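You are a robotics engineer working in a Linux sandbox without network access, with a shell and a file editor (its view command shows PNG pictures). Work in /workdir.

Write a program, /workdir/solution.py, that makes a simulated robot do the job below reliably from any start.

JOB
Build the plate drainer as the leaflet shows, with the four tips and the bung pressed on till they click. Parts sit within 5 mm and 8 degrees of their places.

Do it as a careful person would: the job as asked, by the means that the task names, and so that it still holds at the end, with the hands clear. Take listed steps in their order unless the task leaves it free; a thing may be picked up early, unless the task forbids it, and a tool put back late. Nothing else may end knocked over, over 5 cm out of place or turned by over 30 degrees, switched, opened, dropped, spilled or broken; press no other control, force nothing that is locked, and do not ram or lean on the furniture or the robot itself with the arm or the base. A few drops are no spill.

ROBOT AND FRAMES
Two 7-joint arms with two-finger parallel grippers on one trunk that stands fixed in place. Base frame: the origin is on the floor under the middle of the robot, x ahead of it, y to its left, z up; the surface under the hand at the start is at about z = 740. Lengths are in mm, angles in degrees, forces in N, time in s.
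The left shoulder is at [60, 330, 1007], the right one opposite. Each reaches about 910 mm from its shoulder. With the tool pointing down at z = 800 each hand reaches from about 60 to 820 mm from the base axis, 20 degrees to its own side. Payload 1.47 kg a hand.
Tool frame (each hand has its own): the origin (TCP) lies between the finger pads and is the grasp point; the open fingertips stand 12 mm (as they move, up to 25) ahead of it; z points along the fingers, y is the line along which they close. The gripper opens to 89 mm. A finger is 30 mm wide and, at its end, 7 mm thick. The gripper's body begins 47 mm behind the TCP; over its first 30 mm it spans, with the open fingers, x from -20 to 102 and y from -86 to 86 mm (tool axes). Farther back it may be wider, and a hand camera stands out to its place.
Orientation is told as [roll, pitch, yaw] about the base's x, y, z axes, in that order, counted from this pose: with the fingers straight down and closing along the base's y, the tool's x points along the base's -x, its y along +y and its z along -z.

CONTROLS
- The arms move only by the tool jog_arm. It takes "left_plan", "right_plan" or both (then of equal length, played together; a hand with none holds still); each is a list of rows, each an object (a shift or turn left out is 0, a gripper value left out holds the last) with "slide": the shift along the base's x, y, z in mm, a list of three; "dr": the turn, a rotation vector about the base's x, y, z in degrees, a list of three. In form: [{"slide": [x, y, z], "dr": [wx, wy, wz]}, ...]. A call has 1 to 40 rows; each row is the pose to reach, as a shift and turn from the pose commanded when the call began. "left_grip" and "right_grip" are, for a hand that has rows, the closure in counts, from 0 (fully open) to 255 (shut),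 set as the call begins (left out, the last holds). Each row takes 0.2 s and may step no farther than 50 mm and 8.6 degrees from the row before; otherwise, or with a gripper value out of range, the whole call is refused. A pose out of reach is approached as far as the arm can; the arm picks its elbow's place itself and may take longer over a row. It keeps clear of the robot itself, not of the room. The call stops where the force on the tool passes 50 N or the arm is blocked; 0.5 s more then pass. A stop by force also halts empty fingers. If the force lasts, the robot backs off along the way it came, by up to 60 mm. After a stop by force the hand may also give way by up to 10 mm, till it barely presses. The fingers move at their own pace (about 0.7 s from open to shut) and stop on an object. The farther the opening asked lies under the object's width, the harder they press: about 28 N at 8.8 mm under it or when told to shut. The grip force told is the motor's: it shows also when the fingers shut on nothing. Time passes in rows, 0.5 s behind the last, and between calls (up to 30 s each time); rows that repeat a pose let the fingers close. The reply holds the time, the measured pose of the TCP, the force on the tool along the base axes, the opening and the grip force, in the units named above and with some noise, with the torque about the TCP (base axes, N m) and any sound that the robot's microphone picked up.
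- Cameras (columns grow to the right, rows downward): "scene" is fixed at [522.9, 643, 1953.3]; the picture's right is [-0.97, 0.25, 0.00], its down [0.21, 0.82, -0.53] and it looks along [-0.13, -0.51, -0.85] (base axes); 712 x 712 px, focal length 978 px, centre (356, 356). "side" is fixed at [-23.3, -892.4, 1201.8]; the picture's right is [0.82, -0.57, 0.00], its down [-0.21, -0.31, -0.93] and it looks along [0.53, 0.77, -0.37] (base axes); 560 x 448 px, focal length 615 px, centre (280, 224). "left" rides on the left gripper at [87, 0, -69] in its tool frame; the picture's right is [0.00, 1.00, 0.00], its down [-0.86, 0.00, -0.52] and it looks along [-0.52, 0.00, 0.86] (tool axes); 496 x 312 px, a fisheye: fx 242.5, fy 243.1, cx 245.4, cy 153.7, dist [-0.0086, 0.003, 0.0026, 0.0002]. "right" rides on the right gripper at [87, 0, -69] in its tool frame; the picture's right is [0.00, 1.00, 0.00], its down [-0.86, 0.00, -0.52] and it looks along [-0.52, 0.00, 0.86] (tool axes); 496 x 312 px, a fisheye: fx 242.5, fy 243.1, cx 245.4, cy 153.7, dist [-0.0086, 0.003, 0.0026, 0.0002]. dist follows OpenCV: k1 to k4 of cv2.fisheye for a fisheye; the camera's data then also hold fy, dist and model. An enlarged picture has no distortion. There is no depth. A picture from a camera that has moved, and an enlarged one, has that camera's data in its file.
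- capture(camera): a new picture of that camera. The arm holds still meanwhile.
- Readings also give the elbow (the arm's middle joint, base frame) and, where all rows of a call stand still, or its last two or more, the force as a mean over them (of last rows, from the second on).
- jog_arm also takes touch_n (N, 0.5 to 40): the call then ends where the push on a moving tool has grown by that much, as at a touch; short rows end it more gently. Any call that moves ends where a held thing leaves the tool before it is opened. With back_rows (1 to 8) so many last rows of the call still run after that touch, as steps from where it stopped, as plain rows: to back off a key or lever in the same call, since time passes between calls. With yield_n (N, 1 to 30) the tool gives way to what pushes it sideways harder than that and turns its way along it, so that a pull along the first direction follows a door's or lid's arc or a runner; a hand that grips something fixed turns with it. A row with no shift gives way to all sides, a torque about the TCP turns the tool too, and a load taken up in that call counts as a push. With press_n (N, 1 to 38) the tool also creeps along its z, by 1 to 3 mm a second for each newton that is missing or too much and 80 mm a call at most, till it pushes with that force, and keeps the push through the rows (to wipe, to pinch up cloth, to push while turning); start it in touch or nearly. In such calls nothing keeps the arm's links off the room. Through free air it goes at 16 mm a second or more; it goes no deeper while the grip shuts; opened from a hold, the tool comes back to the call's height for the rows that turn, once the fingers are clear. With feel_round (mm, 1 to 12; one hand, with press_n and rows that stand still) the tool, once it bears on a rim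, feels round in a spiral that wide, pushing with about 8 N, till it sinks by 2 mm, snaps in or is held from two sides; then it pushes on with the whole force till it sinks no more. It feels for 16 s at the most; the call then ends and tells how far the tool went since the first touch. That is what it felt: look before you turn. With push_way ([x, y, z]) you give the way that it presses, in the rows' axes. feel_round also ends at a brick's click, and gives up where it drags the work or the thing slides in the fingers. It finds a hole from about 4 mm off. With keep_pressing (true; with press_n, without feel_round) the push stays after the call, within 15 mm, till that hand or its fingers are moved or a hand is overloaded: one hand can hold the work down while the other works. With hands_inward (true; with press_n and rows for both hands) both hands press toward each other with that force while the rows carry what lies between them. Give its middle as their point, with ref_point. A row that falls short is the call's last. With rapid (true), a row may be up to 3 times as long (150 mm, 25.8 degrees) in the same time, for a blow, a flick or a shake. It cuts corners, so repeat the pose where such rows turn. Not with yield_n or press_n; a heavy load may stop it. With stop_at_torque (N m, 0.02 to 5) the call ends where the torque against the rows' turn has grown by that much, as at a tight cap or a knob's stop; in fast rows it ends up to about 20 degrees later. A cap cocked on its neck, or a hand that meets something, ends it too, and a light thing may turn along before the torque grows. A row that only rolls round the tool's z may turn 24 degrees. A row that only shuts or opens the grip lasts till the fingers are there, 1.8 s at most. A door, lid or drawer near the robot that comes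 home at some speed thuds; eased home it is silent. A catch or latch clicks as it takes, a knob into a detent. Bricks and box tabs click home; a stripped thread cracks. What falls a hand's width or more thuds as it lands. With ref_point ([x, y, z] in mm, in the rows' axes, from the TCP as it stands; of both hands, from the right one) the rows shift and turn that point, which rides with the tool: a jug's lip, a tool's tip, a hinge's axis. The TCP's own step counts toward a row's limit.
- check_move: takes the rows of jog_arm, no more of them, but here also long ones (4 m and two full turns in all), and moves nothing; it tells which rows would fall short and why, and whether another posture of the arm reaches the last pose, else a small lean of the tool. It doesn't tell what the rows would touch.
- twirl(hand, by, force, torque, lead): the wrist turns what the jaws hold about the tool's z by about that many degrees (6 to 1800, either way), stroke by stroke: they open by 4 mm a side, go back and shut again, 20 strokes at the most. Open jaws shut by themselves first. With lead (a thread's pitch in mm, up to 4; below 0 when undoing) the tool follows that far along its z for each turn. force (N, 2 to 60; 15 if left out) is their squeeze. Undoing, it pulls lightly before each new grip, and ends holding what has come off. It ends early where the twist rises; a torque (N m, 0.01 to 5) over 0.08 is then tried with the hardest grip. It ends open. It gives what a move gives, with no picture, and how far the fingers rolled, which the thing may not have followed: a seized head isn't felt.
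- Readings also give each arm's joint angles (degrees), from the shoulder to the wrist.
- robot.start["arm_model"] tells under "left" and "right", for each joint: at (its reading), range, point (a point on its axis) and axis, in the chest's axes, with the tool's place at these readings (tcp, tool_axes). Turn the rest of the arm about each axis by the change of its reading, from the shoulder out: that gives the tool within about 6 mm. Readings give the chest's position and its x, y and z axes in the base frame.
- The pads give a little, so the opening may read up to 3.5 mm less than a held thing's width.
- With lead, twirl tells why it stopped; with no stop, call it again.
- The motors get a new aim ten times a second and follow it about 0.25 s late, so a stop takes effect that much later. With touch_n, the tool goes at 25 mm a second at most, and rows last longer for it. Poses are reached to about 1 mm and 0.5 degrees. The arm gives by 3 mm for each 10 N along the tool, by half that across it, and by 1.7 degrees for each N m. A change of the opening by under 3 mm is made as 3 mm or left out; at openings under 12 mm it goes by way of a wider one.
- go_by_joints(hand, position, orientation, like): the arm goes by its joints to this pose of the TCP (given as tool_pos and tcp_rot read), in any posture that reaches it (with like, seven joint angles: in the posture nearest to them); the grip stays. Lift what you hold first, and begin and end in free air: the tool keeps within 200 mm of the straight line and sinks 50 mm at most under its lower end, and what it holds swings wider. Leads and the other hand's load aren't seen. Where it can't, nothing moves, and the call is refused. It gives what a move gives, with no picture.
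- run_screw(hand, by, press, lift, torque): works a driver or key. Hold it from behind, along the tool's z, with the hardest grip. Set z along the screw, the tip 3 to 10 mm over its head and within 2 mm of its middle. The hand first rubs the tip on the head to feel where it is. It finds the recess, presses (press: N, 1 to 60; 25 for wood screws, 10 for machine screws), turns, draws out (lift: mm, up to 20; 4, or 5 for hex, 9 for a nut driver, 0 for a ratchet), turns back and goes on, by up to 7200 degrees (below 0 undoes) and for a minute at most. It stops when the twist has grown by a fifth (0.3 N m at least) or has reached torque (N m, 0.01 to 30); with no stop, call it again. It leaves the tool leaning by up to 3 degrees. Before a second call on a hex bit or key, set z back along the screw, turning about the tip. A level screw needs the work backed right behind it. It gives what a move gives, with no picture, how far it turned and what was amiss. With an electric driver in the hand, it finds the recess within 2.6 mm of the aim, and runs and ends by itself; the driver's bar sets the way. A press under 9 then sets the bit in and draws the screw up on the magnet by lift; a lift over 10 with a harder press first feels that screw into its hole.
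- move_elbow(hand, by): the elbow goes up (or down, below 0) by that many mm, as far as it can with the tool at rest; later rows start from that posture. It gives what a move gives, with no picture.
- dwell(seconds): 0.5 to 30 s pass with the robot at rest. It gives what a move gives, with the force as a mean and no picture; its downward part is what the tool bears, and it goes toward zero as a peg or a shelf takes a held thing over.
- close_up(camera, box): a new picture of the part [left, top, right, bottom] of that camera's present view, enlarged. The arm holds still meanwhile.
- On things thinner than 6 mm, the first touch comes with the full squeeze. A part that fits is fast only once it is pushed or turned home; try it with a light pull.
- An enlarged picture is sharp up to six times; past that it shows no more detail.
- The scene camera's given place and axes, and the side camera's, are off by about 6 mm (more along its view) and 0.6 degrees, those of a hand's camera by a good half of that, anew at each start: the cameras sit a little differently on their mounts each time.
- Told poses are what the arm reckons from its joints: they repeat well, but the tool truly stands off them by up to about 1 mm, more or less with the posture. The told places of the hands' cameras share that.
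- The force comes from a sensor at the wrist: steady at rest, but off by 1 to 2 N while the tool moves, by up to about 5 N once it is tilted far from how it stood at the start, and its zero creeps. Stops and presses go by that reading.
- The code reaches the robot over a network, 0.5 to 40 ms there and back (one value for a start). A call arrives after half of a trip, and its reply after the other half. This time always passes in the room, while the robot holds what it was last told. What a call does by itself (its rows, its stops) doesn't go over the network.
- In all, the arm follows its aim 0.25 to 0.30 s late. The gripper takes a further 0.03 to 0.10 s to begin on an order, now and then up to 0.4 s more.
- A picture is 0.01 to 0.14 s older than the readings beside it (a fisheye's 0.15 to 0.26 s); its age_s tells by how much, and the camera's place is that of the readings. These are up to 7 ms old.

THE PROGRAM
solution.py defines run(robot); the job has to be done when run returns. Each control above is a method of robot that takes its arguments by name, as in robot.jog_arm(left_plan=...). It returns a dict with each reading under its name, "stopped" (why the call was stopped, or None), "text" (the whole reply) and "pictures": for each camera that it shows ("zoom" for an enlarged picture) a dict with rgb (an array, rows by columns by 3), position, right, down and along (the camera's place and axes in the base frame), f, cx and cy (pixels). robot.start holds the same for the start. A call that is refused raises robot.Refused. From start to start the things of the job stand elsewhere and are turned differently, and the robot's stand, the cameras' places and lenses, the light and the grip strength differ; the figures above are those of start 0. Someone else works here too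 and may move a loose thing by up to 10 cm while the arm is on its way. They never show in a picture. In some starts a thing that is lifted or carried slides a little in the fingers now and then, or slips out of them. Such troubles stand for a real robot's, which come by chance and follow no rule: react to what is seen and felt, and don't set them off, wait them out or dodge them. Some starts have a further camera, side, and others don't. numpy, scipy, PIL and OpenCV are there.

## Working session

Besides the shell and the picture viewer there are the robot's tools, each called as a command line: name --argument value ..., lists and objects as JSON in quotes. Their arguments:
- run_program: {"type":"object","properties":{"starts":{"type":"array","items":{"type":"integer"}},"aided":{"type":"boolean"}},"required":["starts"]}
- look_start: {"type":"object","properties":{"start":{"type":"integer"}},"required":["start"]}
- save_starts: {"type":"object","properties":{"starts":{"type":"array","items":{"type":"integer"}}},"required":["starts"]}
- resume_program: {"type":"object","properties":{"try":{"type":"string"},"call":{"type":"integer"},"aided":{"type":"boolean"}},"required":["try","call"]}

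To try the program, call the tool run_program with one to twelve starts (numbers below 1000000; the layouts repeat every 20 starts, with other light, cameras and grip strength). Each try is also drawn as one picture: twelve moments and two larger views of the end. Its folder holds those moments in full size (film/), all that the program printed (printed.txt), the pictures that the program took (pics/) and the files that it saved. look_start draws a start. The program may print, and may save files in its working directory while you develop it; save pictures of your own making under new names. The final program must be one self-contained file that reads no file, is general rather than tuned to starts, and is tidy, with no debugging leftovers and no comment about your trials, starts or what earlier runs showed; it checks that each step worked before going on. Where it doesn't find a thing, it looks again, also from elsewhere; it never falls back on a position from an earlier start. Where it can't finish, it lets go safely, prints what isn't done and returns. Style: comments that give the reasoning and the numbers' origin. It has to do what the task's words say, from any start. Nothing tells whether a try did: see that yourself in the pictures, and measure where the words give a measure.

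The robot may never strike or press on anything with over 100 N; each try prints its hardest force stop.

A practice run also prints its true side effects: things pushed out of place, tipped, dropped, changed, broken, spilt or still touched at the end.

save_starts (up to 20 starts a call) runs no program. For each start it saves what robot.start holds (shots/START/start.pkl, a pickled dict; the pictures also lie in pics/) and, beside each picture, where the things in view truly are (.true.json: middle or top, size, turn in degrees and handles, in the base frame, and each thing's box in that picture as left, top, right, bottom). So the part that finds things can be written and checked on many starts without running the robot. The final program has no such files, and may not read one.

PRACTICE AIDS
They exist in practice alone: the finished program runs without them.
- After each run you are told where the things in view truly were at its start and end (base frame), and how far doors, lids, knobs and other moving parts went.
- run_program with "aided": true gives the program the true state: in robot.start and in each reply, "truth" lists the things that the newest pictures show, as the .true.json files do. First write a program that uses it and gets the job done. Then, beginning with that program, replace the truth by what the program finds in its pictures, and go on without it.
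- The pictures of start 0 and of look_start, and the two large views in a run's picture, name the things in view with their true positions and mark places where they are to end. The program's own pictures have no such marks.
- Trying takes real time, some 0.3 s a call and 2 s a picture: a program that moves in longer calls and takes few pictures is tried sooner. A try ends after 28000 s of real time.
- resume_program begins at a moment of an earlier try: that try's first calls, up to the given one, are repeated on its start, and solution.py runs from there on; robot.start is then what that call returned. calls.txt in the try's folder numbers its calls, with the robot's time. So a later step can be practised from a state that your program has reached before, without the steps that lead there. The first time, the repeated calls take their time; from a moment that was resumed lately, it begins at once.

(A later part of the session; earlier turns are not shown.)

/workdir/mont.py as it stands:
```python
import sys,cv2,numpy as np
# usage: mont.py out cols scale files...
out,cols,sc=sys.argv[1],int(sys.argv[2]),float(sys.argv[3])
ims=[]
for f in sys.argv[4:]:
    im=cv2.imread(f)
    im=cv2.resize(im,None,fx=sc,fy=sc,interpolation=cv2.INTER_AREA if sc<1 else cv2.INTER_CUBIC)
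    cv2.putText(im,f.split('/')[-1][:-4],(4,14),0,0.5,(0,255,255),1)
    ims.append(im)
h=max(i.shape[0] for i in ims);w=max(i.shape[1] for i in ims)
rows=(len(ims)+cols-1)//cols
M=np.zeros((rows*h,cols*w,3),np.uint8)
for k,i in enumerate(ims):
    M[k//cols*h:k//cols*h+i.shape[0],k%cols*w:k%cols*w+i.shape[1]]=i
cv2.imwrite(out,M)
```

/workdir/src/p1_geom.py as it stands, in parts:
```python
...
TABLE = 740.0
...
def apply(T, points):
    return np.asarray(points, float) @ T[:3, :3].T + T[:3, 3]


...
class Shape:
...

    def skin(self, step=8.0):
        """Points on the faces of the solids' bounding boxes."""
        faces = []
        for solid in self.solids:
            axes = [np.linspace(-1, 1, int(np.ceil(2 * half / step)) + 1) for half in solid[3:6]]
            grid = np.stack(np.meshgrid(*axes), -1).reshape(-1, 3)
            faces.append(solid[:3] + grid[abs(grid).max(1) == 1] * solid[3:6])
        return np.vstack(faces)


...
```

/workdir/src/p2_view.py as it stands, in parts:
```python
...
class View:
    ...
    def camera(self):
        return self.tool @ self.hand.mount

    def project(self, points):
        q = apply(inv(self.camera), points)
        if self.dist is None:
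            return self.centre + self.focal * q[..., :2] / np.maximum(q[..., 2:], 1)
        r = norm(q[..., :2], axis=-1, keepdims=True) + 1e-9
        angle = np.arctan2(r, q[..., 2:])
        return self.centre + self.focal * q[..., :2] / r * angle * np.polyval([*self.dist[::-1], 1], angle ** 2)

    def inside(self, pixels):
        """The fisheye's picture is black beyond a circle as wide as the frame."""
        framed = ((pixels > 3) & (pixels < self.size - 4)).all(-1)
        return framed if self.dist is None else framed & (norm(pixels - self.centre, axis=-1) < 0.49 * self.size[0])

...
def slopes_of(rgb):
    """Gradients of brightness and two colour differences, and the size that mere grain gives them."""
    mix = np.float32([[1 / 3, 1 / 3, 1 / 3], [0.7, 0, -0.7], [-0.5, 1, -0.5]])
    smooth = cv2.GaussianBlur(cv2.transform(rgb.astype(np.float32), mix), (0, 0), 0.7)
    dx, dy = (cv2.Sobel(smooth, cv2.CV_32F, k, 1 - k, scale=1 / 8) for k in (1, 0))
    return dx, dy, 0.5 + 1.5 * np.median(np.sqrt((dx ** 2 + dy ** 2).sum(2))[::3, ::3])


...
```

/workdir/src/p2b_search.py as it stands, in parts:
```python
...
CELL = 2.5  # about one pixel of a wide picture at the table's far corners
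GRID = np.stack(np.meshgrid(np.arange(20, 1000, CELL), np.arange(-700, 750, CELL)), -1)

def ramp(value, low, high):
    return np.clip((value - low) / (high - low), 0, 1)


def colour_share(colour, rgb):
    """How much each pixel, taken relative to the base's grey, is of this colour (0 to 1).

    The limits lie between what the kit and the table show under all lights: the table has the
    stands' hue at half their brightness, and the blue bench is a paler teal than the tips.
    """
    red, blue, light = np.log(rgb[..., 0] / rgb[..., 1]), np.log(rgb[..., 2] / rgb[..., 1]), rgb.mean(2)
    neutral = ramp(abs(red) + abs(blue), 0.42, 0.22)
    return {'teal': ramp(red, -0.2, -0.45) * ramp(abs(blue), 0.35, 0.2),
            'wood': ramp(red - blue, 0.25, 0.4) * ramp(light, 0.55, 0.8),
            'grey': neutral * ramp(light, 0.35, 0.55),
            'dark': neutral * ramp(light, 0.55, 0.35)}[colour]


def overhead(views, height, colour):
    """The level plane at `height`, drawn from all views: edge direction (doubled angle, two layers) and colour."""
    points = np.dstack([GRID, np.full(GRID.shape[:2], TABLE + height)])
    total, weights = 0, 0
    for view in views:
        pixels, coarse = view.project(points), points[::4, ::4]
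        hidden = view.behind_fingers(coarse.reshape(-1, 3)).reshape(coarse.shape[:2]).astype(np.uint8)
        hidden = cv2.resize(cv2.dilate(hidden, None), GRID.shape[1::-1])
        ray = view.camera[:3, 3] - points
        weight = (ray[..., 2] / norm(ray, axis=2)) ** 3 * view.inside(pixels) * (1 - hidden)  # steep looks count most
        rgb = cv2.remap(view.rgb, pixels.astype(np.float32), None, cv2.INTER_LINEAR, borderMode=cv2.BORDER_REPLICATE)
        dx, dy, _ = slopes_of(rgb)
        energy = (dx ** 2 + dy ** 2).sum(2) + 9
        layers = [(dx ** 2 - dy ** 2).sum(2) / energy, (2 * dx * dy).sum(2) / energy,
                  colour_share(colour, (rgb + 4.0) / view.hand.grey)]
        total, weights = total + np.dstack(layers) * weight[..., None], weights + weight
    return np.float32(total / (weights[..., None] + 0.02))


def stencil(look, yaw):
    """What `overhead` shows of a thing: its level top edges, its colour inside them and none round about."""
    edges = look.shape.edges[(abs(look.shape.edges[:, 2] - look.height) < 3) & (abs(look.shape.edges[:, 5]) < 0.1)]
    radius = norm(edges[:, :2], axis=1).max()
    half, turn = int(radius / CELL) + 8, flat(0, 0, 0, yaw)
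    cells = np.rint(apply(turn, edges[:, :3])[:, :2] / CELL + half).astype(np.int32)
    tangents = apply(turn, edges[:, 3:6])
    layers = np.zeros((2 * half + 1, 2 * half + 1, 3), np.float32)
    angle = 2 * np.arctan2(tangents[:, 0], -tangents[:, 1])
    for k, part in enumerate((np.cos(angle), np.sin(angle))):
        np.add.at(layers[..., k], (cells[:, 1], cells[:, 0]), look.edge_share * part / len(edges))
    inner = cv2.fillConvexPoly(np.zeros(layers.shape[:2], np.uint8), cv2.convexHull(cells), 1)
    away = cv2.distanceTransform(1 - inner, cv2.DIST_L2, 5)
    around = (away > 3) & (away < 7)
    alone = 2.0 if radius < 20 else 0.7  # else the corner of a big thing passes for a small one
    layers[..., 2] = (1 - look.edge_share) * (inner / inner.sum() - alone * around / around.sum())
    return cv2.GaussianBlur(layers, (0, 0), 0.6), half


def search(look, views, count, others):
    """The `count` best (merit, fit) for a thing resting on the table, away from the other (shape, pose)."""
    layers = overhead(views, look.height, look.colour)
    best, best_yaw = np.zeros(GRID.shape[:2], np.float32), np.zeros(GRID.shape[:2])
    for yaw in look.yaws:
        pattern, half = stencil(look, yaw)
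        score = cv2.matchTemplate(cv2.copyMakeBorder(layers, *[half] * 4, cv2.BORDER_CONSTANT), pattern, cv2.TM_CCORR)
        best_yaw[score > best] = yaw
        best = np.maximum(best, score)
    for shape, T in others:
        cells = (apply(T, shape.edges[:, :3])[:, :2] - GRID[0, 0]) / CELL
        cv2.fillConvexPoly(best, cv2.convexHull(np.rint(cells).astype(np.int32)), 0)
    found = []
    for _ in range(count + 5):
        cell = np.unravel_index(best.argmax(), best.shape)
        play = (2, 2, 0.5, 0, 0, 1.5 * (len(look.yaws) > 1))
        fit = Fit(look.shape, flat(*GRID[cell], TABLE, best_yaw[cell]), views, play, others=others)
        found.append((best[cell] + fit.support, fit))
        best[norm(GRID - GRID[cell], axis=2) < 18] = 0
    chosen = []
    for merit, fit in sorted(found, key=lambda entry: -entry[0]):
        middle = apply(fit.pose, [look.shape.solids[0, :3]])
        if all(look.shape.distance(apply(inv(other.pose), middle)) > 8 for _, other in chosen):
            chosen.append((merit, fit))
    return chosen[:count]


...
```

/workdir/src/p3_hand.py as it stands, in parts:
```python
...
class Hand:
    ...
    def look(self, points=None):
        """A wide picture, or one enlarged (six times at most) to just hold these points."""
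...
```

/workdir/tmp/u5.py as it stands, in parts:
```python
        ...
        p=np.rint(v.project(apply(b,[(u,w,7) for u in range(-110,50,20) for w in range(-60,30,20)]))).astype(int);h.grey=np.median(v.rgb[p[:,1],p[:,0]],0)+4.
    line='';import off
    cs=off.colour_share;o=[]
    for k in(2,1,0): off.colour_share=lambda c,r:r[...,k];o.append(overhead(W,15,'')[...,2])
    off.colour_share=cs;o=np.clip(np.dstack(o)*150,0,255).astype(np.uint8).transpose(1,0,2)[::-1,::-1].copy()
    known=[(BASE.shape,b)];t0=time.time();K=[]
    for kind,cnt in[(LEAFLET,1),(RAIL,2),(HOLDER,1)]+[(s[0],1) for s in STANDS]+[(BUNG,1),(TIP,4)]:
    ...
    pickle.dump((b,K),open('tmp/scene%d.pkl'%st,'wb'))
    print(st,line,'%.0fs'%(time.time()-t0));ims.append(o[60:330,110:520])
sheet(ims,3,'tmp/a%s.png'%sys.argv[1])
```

View /workdir/tmp/a.png

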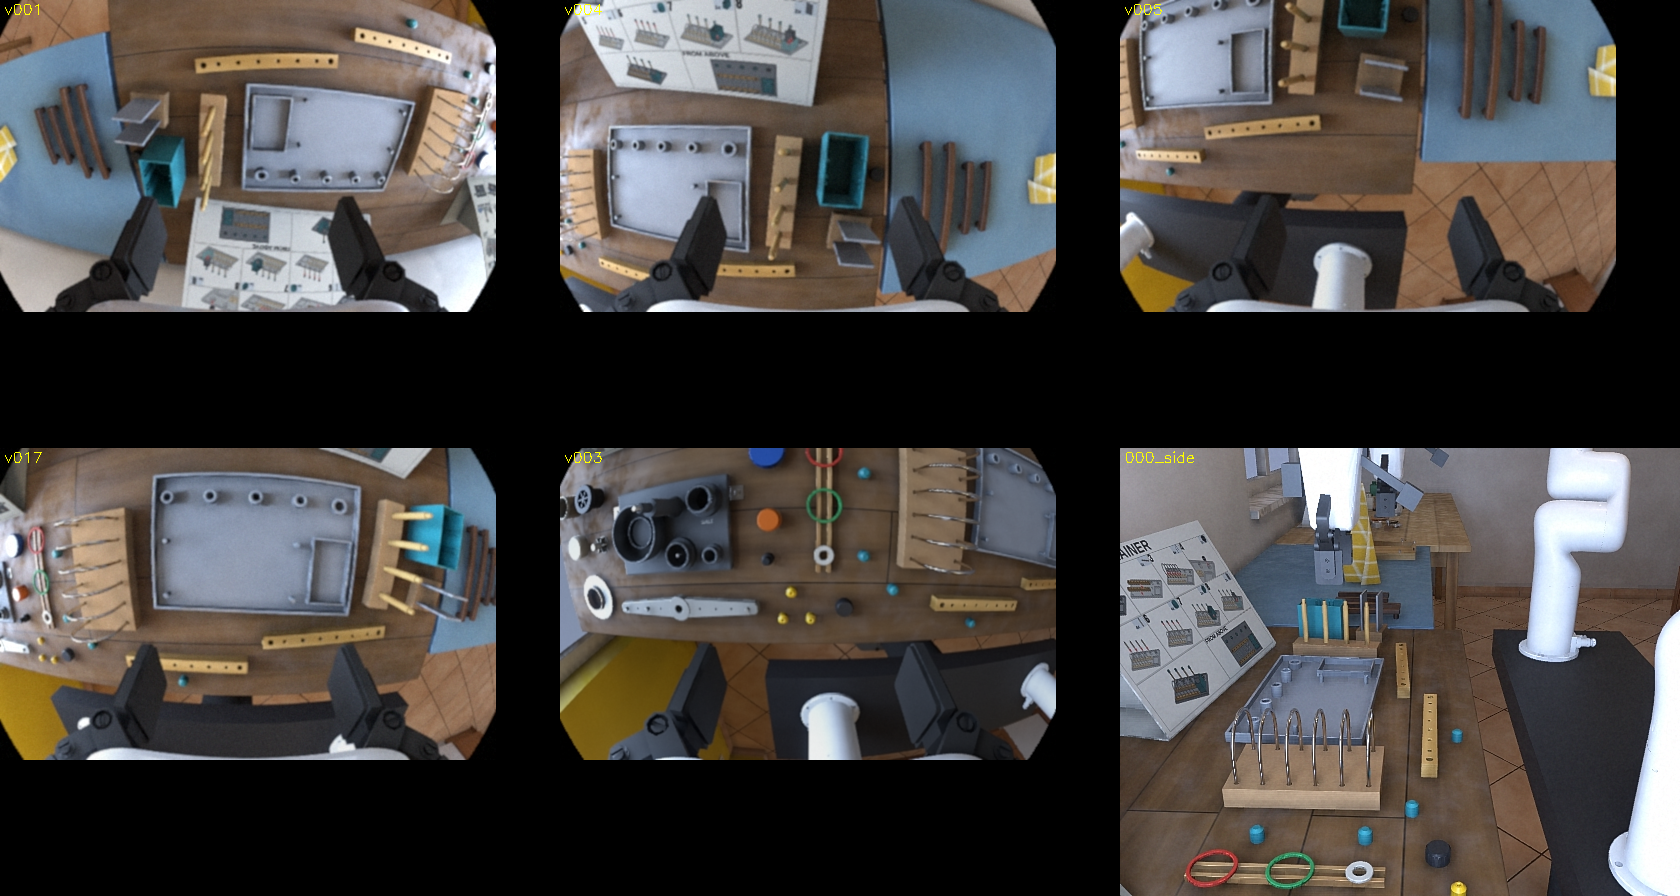

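```bash
cd /workdir && python3 - <<'E'
s=open('src/p2b_search.py').read()
a=s.index('def overhead(');b=s.index('def stencil(')
s=s[:a]+'''def overhead(views, look, others):
    """The level plane at a thing's height, drawn from all views.

    Its layers are the edges' direction (doubled angle, two layers), the thing's colour and the table's.
    """
    points = np.dstack([GRID, np.full(GRID.shape[:2], TABLE + look.height)])
    tall = [apply(T, shape.edges[:, :3]) for shape, T in others]
    tall = [outline for outline in tall if outline[:, 2].max() > TABLE + look.height + 40]
    total, weights = 0, 0
    for view in views:
        rows, columns = np.indices(view.size[::-1])
        clear = view.inside(np.dstack([columns, rows])).astype(np.uint8)
        fingers = [apply(view.tool, view.gripper.skin(which=k)) for k in range(9)]
        for outline in tall + fingers:
            cv2.fillConvexPoly(clear, cv2.convexHull(view.project(outline).astype(np.int32)), 0)
        pixels, ray = view.project(points).astype(np.float32), view.camera[:3, 3] - points
        weight = (ray[..., 2] / norm(ray, axis=2)) ** 3  # steep looks count most
        weight *= cv2.remap(cv2.erode(clear, None), pixels, None, cv2.INTER_NEAREST)
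        rgb = cv2.remap(view.rgb, pixels, None, cv2.INTER_LINEAR, borderMode=cv2.BORDER_REPLICATE)
        dx, dy, _ = slopes_of(rgb)
        energy, colours = (dx ** 2 + dy ** 2).sum(2) + 9, colour_shares(rgb, view.hand.grey)
        layers = [(dx ** 2 - dy ** 2).sum(2) / energy, (2 * dx * dy).sum(2) / energy, colours[look.colour], colours['table']]
        total, weights = total + np.dstack(layers) * weight[..., None], weights + weight
    return np.float32(total / (weights[..., None] + 0.02))


'''+s[b:]
s=s.replace("def colour_share(colour, rgb):","def colour_shares(rgb, grey):").replace("is of this colour (0 to 1)","is of each colour (0 to 1)")
s=s.replace("    red, blue, light =","    rgb = (rgb + np.float32(4)) / np.float32(grey)\n    red, blue, light =")
s=s.replace("""            'grey': neutral * ramp(light, 0.35, 0.55),
            'dark': neutral * ramp(light, 0.55, 0.35)}[colour]""","""            'table': ramp(red - blue, 0.15, 0.3) * ramp(red - blue, 0.95, 0.75) * ramp(light, 0.85, 0.65),
            'grey': neutral * ramp(red, -0.2, -0.1) * ramp(light, 0.35, 0.55),
            'dark': neutral * ramp(light, 0.55, 0.35)}""")
s=s.replace("2 * half + 1, 3), np.float32)","2 * half + 1, 4), np.float32)").replace("    return cv2.GaussianBlur(layers, (0, 0), 0.6), half","    layers[..., 3] = 0.25 * around / around.sum()\n    return cv2.GaussianBlur(layers, (0, 0), 0.6), half")
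s=s.replace("its colour inside them and none round about","its colour inside them and the table round about")
s=s.replace("overhead(views, look.height, look.colour)","overhead(views, look, others)")
s=s.replace("np.arange(20, 1000, CELL), np.arange(-700, 750, CELL)","np.arange(110, 950, CELL), np.arange(-640, 660, CELL)")
s=s.replace("        best[norm(GRID - GRID[cell], axis=2) < 18] = 0","        best[norm(GRID - GRID[cell], axis=2) < (18 if len(look.yaws) == 1 else 32)] = 0")
open('src/p2b_search.py','w').write(s)
s=open('src/p1_geom.py').read()
s=s.replace('''    def skin(self, step=8.0):
        """Points on the faces of the solids' bounding boxes."""
        faces = []
        for solid in self.solids:''','''    def skin(self, step=8.0, which=slice(None)):
        """Points on the faces of the solids' bounding boxes."""
        faces = []
        for solid in np.atleast_2d(self.solids[which]):''')
open('src/p1_geom.py','w').write(s)
s=open('tmp/u5.py').read()
a=s.index("    line='';import off");b=s.index("    known=")
s=s[:a]+"""    line='';import off
    cs=off.colour_shares;o=[]
    for k in(2,1,0): off.colour_shares=lambda r,g:{'teal':r[...,k]/g[k],'table':r[...,k]};o.append(overhead(W,TIP.look,[])[...,2])
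    off.colour_shares=cs;o=np.clip(np.dstack(o)*150,0,255).astype(np.uint8).transpose(1,0,2)[::-1,::-1].copy()
"""+s[b:]
s=s.replace('747.5','657.5').replace('997.5','947.5').replace('o[60:330,110:520]','o[40:310,70:480]')
open('tmp/u5.py','w').write(s)
E
export OMP_NUM_THREADS=1 OPENBLAS_NUM_THREADS=1; (python3 tmp/u5.py 0 & python3 tmp/u5.py 1; wait); python3 mont.py tmp/a.png 1 1 tmp/a0.png tmp/a1.png
```

```text
1  leaf 76/78|63/25, rail 94/73,90/70| hold 89/66|52/26, hoop 92/65| pron 86/66|61/27, divi 78/62|76/14, bung 79/53|59/36, tip 83/51,82/44,80/44,68/44|26/13, 27s
3  leaf 75/64|62/13, rail 89/71,91/61| hold 96/63|45/32, hoop 88/57| pron 90/60|55/23, divi 72/52|70/22, bung 60/36|42/32, tip 75/47,76/44,73/46,68/40|25/36, 28s
7  leaf 66/75|65/18, rail 90/75,96/70| hold 85/69|43/24, hoop 91/65| pron 84/67|68/24, divi 77/49|69/17, bung 83/65|60/34, tip 80/52,80/47,76/47,67/51|25/8, 27s
10  leaf 76/64|66/18, rail 91/66,93/63| hold 90/73|58/27, hoop 90/56| pron 88/58|57/24, divi 73/55|74/21, bung 77/60|76/36, tip 81/54,82/51,75/47,67/41|29/39, 27s
12  leaf 75/73|65/18, rail 97/67,93/62| hold 92/58|44/30, hoop 94/52| pron 91/57|62/19, divi 73/48|68/19, bung 68/50|60/29, tip 77/47,77/44,75/44,76/42|27/36, 28s
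0  leaf 71/67|66/23, rail 91/75,88/75| hold 99/68|47/30, hoop 90/63| pron 91/66|73/24, divi 77/53|71/24, bung 80/47|53/23, tip 83/49,78/39,75/42,75/41|26/37, 29s
2  leaf 77/75|65/17, rail 90/75,93/70| hold 80/77|49/15, hoop 88/61|48/13, pron 89/63|58/28, divi 77/52|70/26, bung 81/55|74/32, tip 78/54,83/45,79/47,70/41|29/39, 29s
5  leaf 82/69| rail 92/75,95/71| hold 92/67|49/25, hoop 92/61| pron 83/63|58/22, divi 78/51|67/22, bung 82/58|55/38, tip 82/54,82/50,79/51,79/49|25/40, 29s
9  leaf 73/69|67/19, rail 96/77,94/73|70/34, hold 91/76|54/26, hoop 90/61| pron 83/63|64/32, divi 74/54|69/22, bung 80/61|61/32, tip 83/54,79/48,75/43,77/41|29/40, 28s
11  leaf 74/69|65/26, rail 92/73,94/67|69/35, hold 90/63|55/27, hoop 89/61|50/19, pron 89/64|62/20, divi 76/55|76/13, bung 85/57|41/47, tip 77/47,75/47,75/45,73/42|25/11, 28s
13  leaf 75/74|63/14, rail 91/81,92/77| hold 88/71|37/31, hoop 88/65| pron 88/63|59/27, divi 73/48|68/21, bung 81/60|57/40, tip 87/52,84/53,80/47,73/43|25/20, 29s
```

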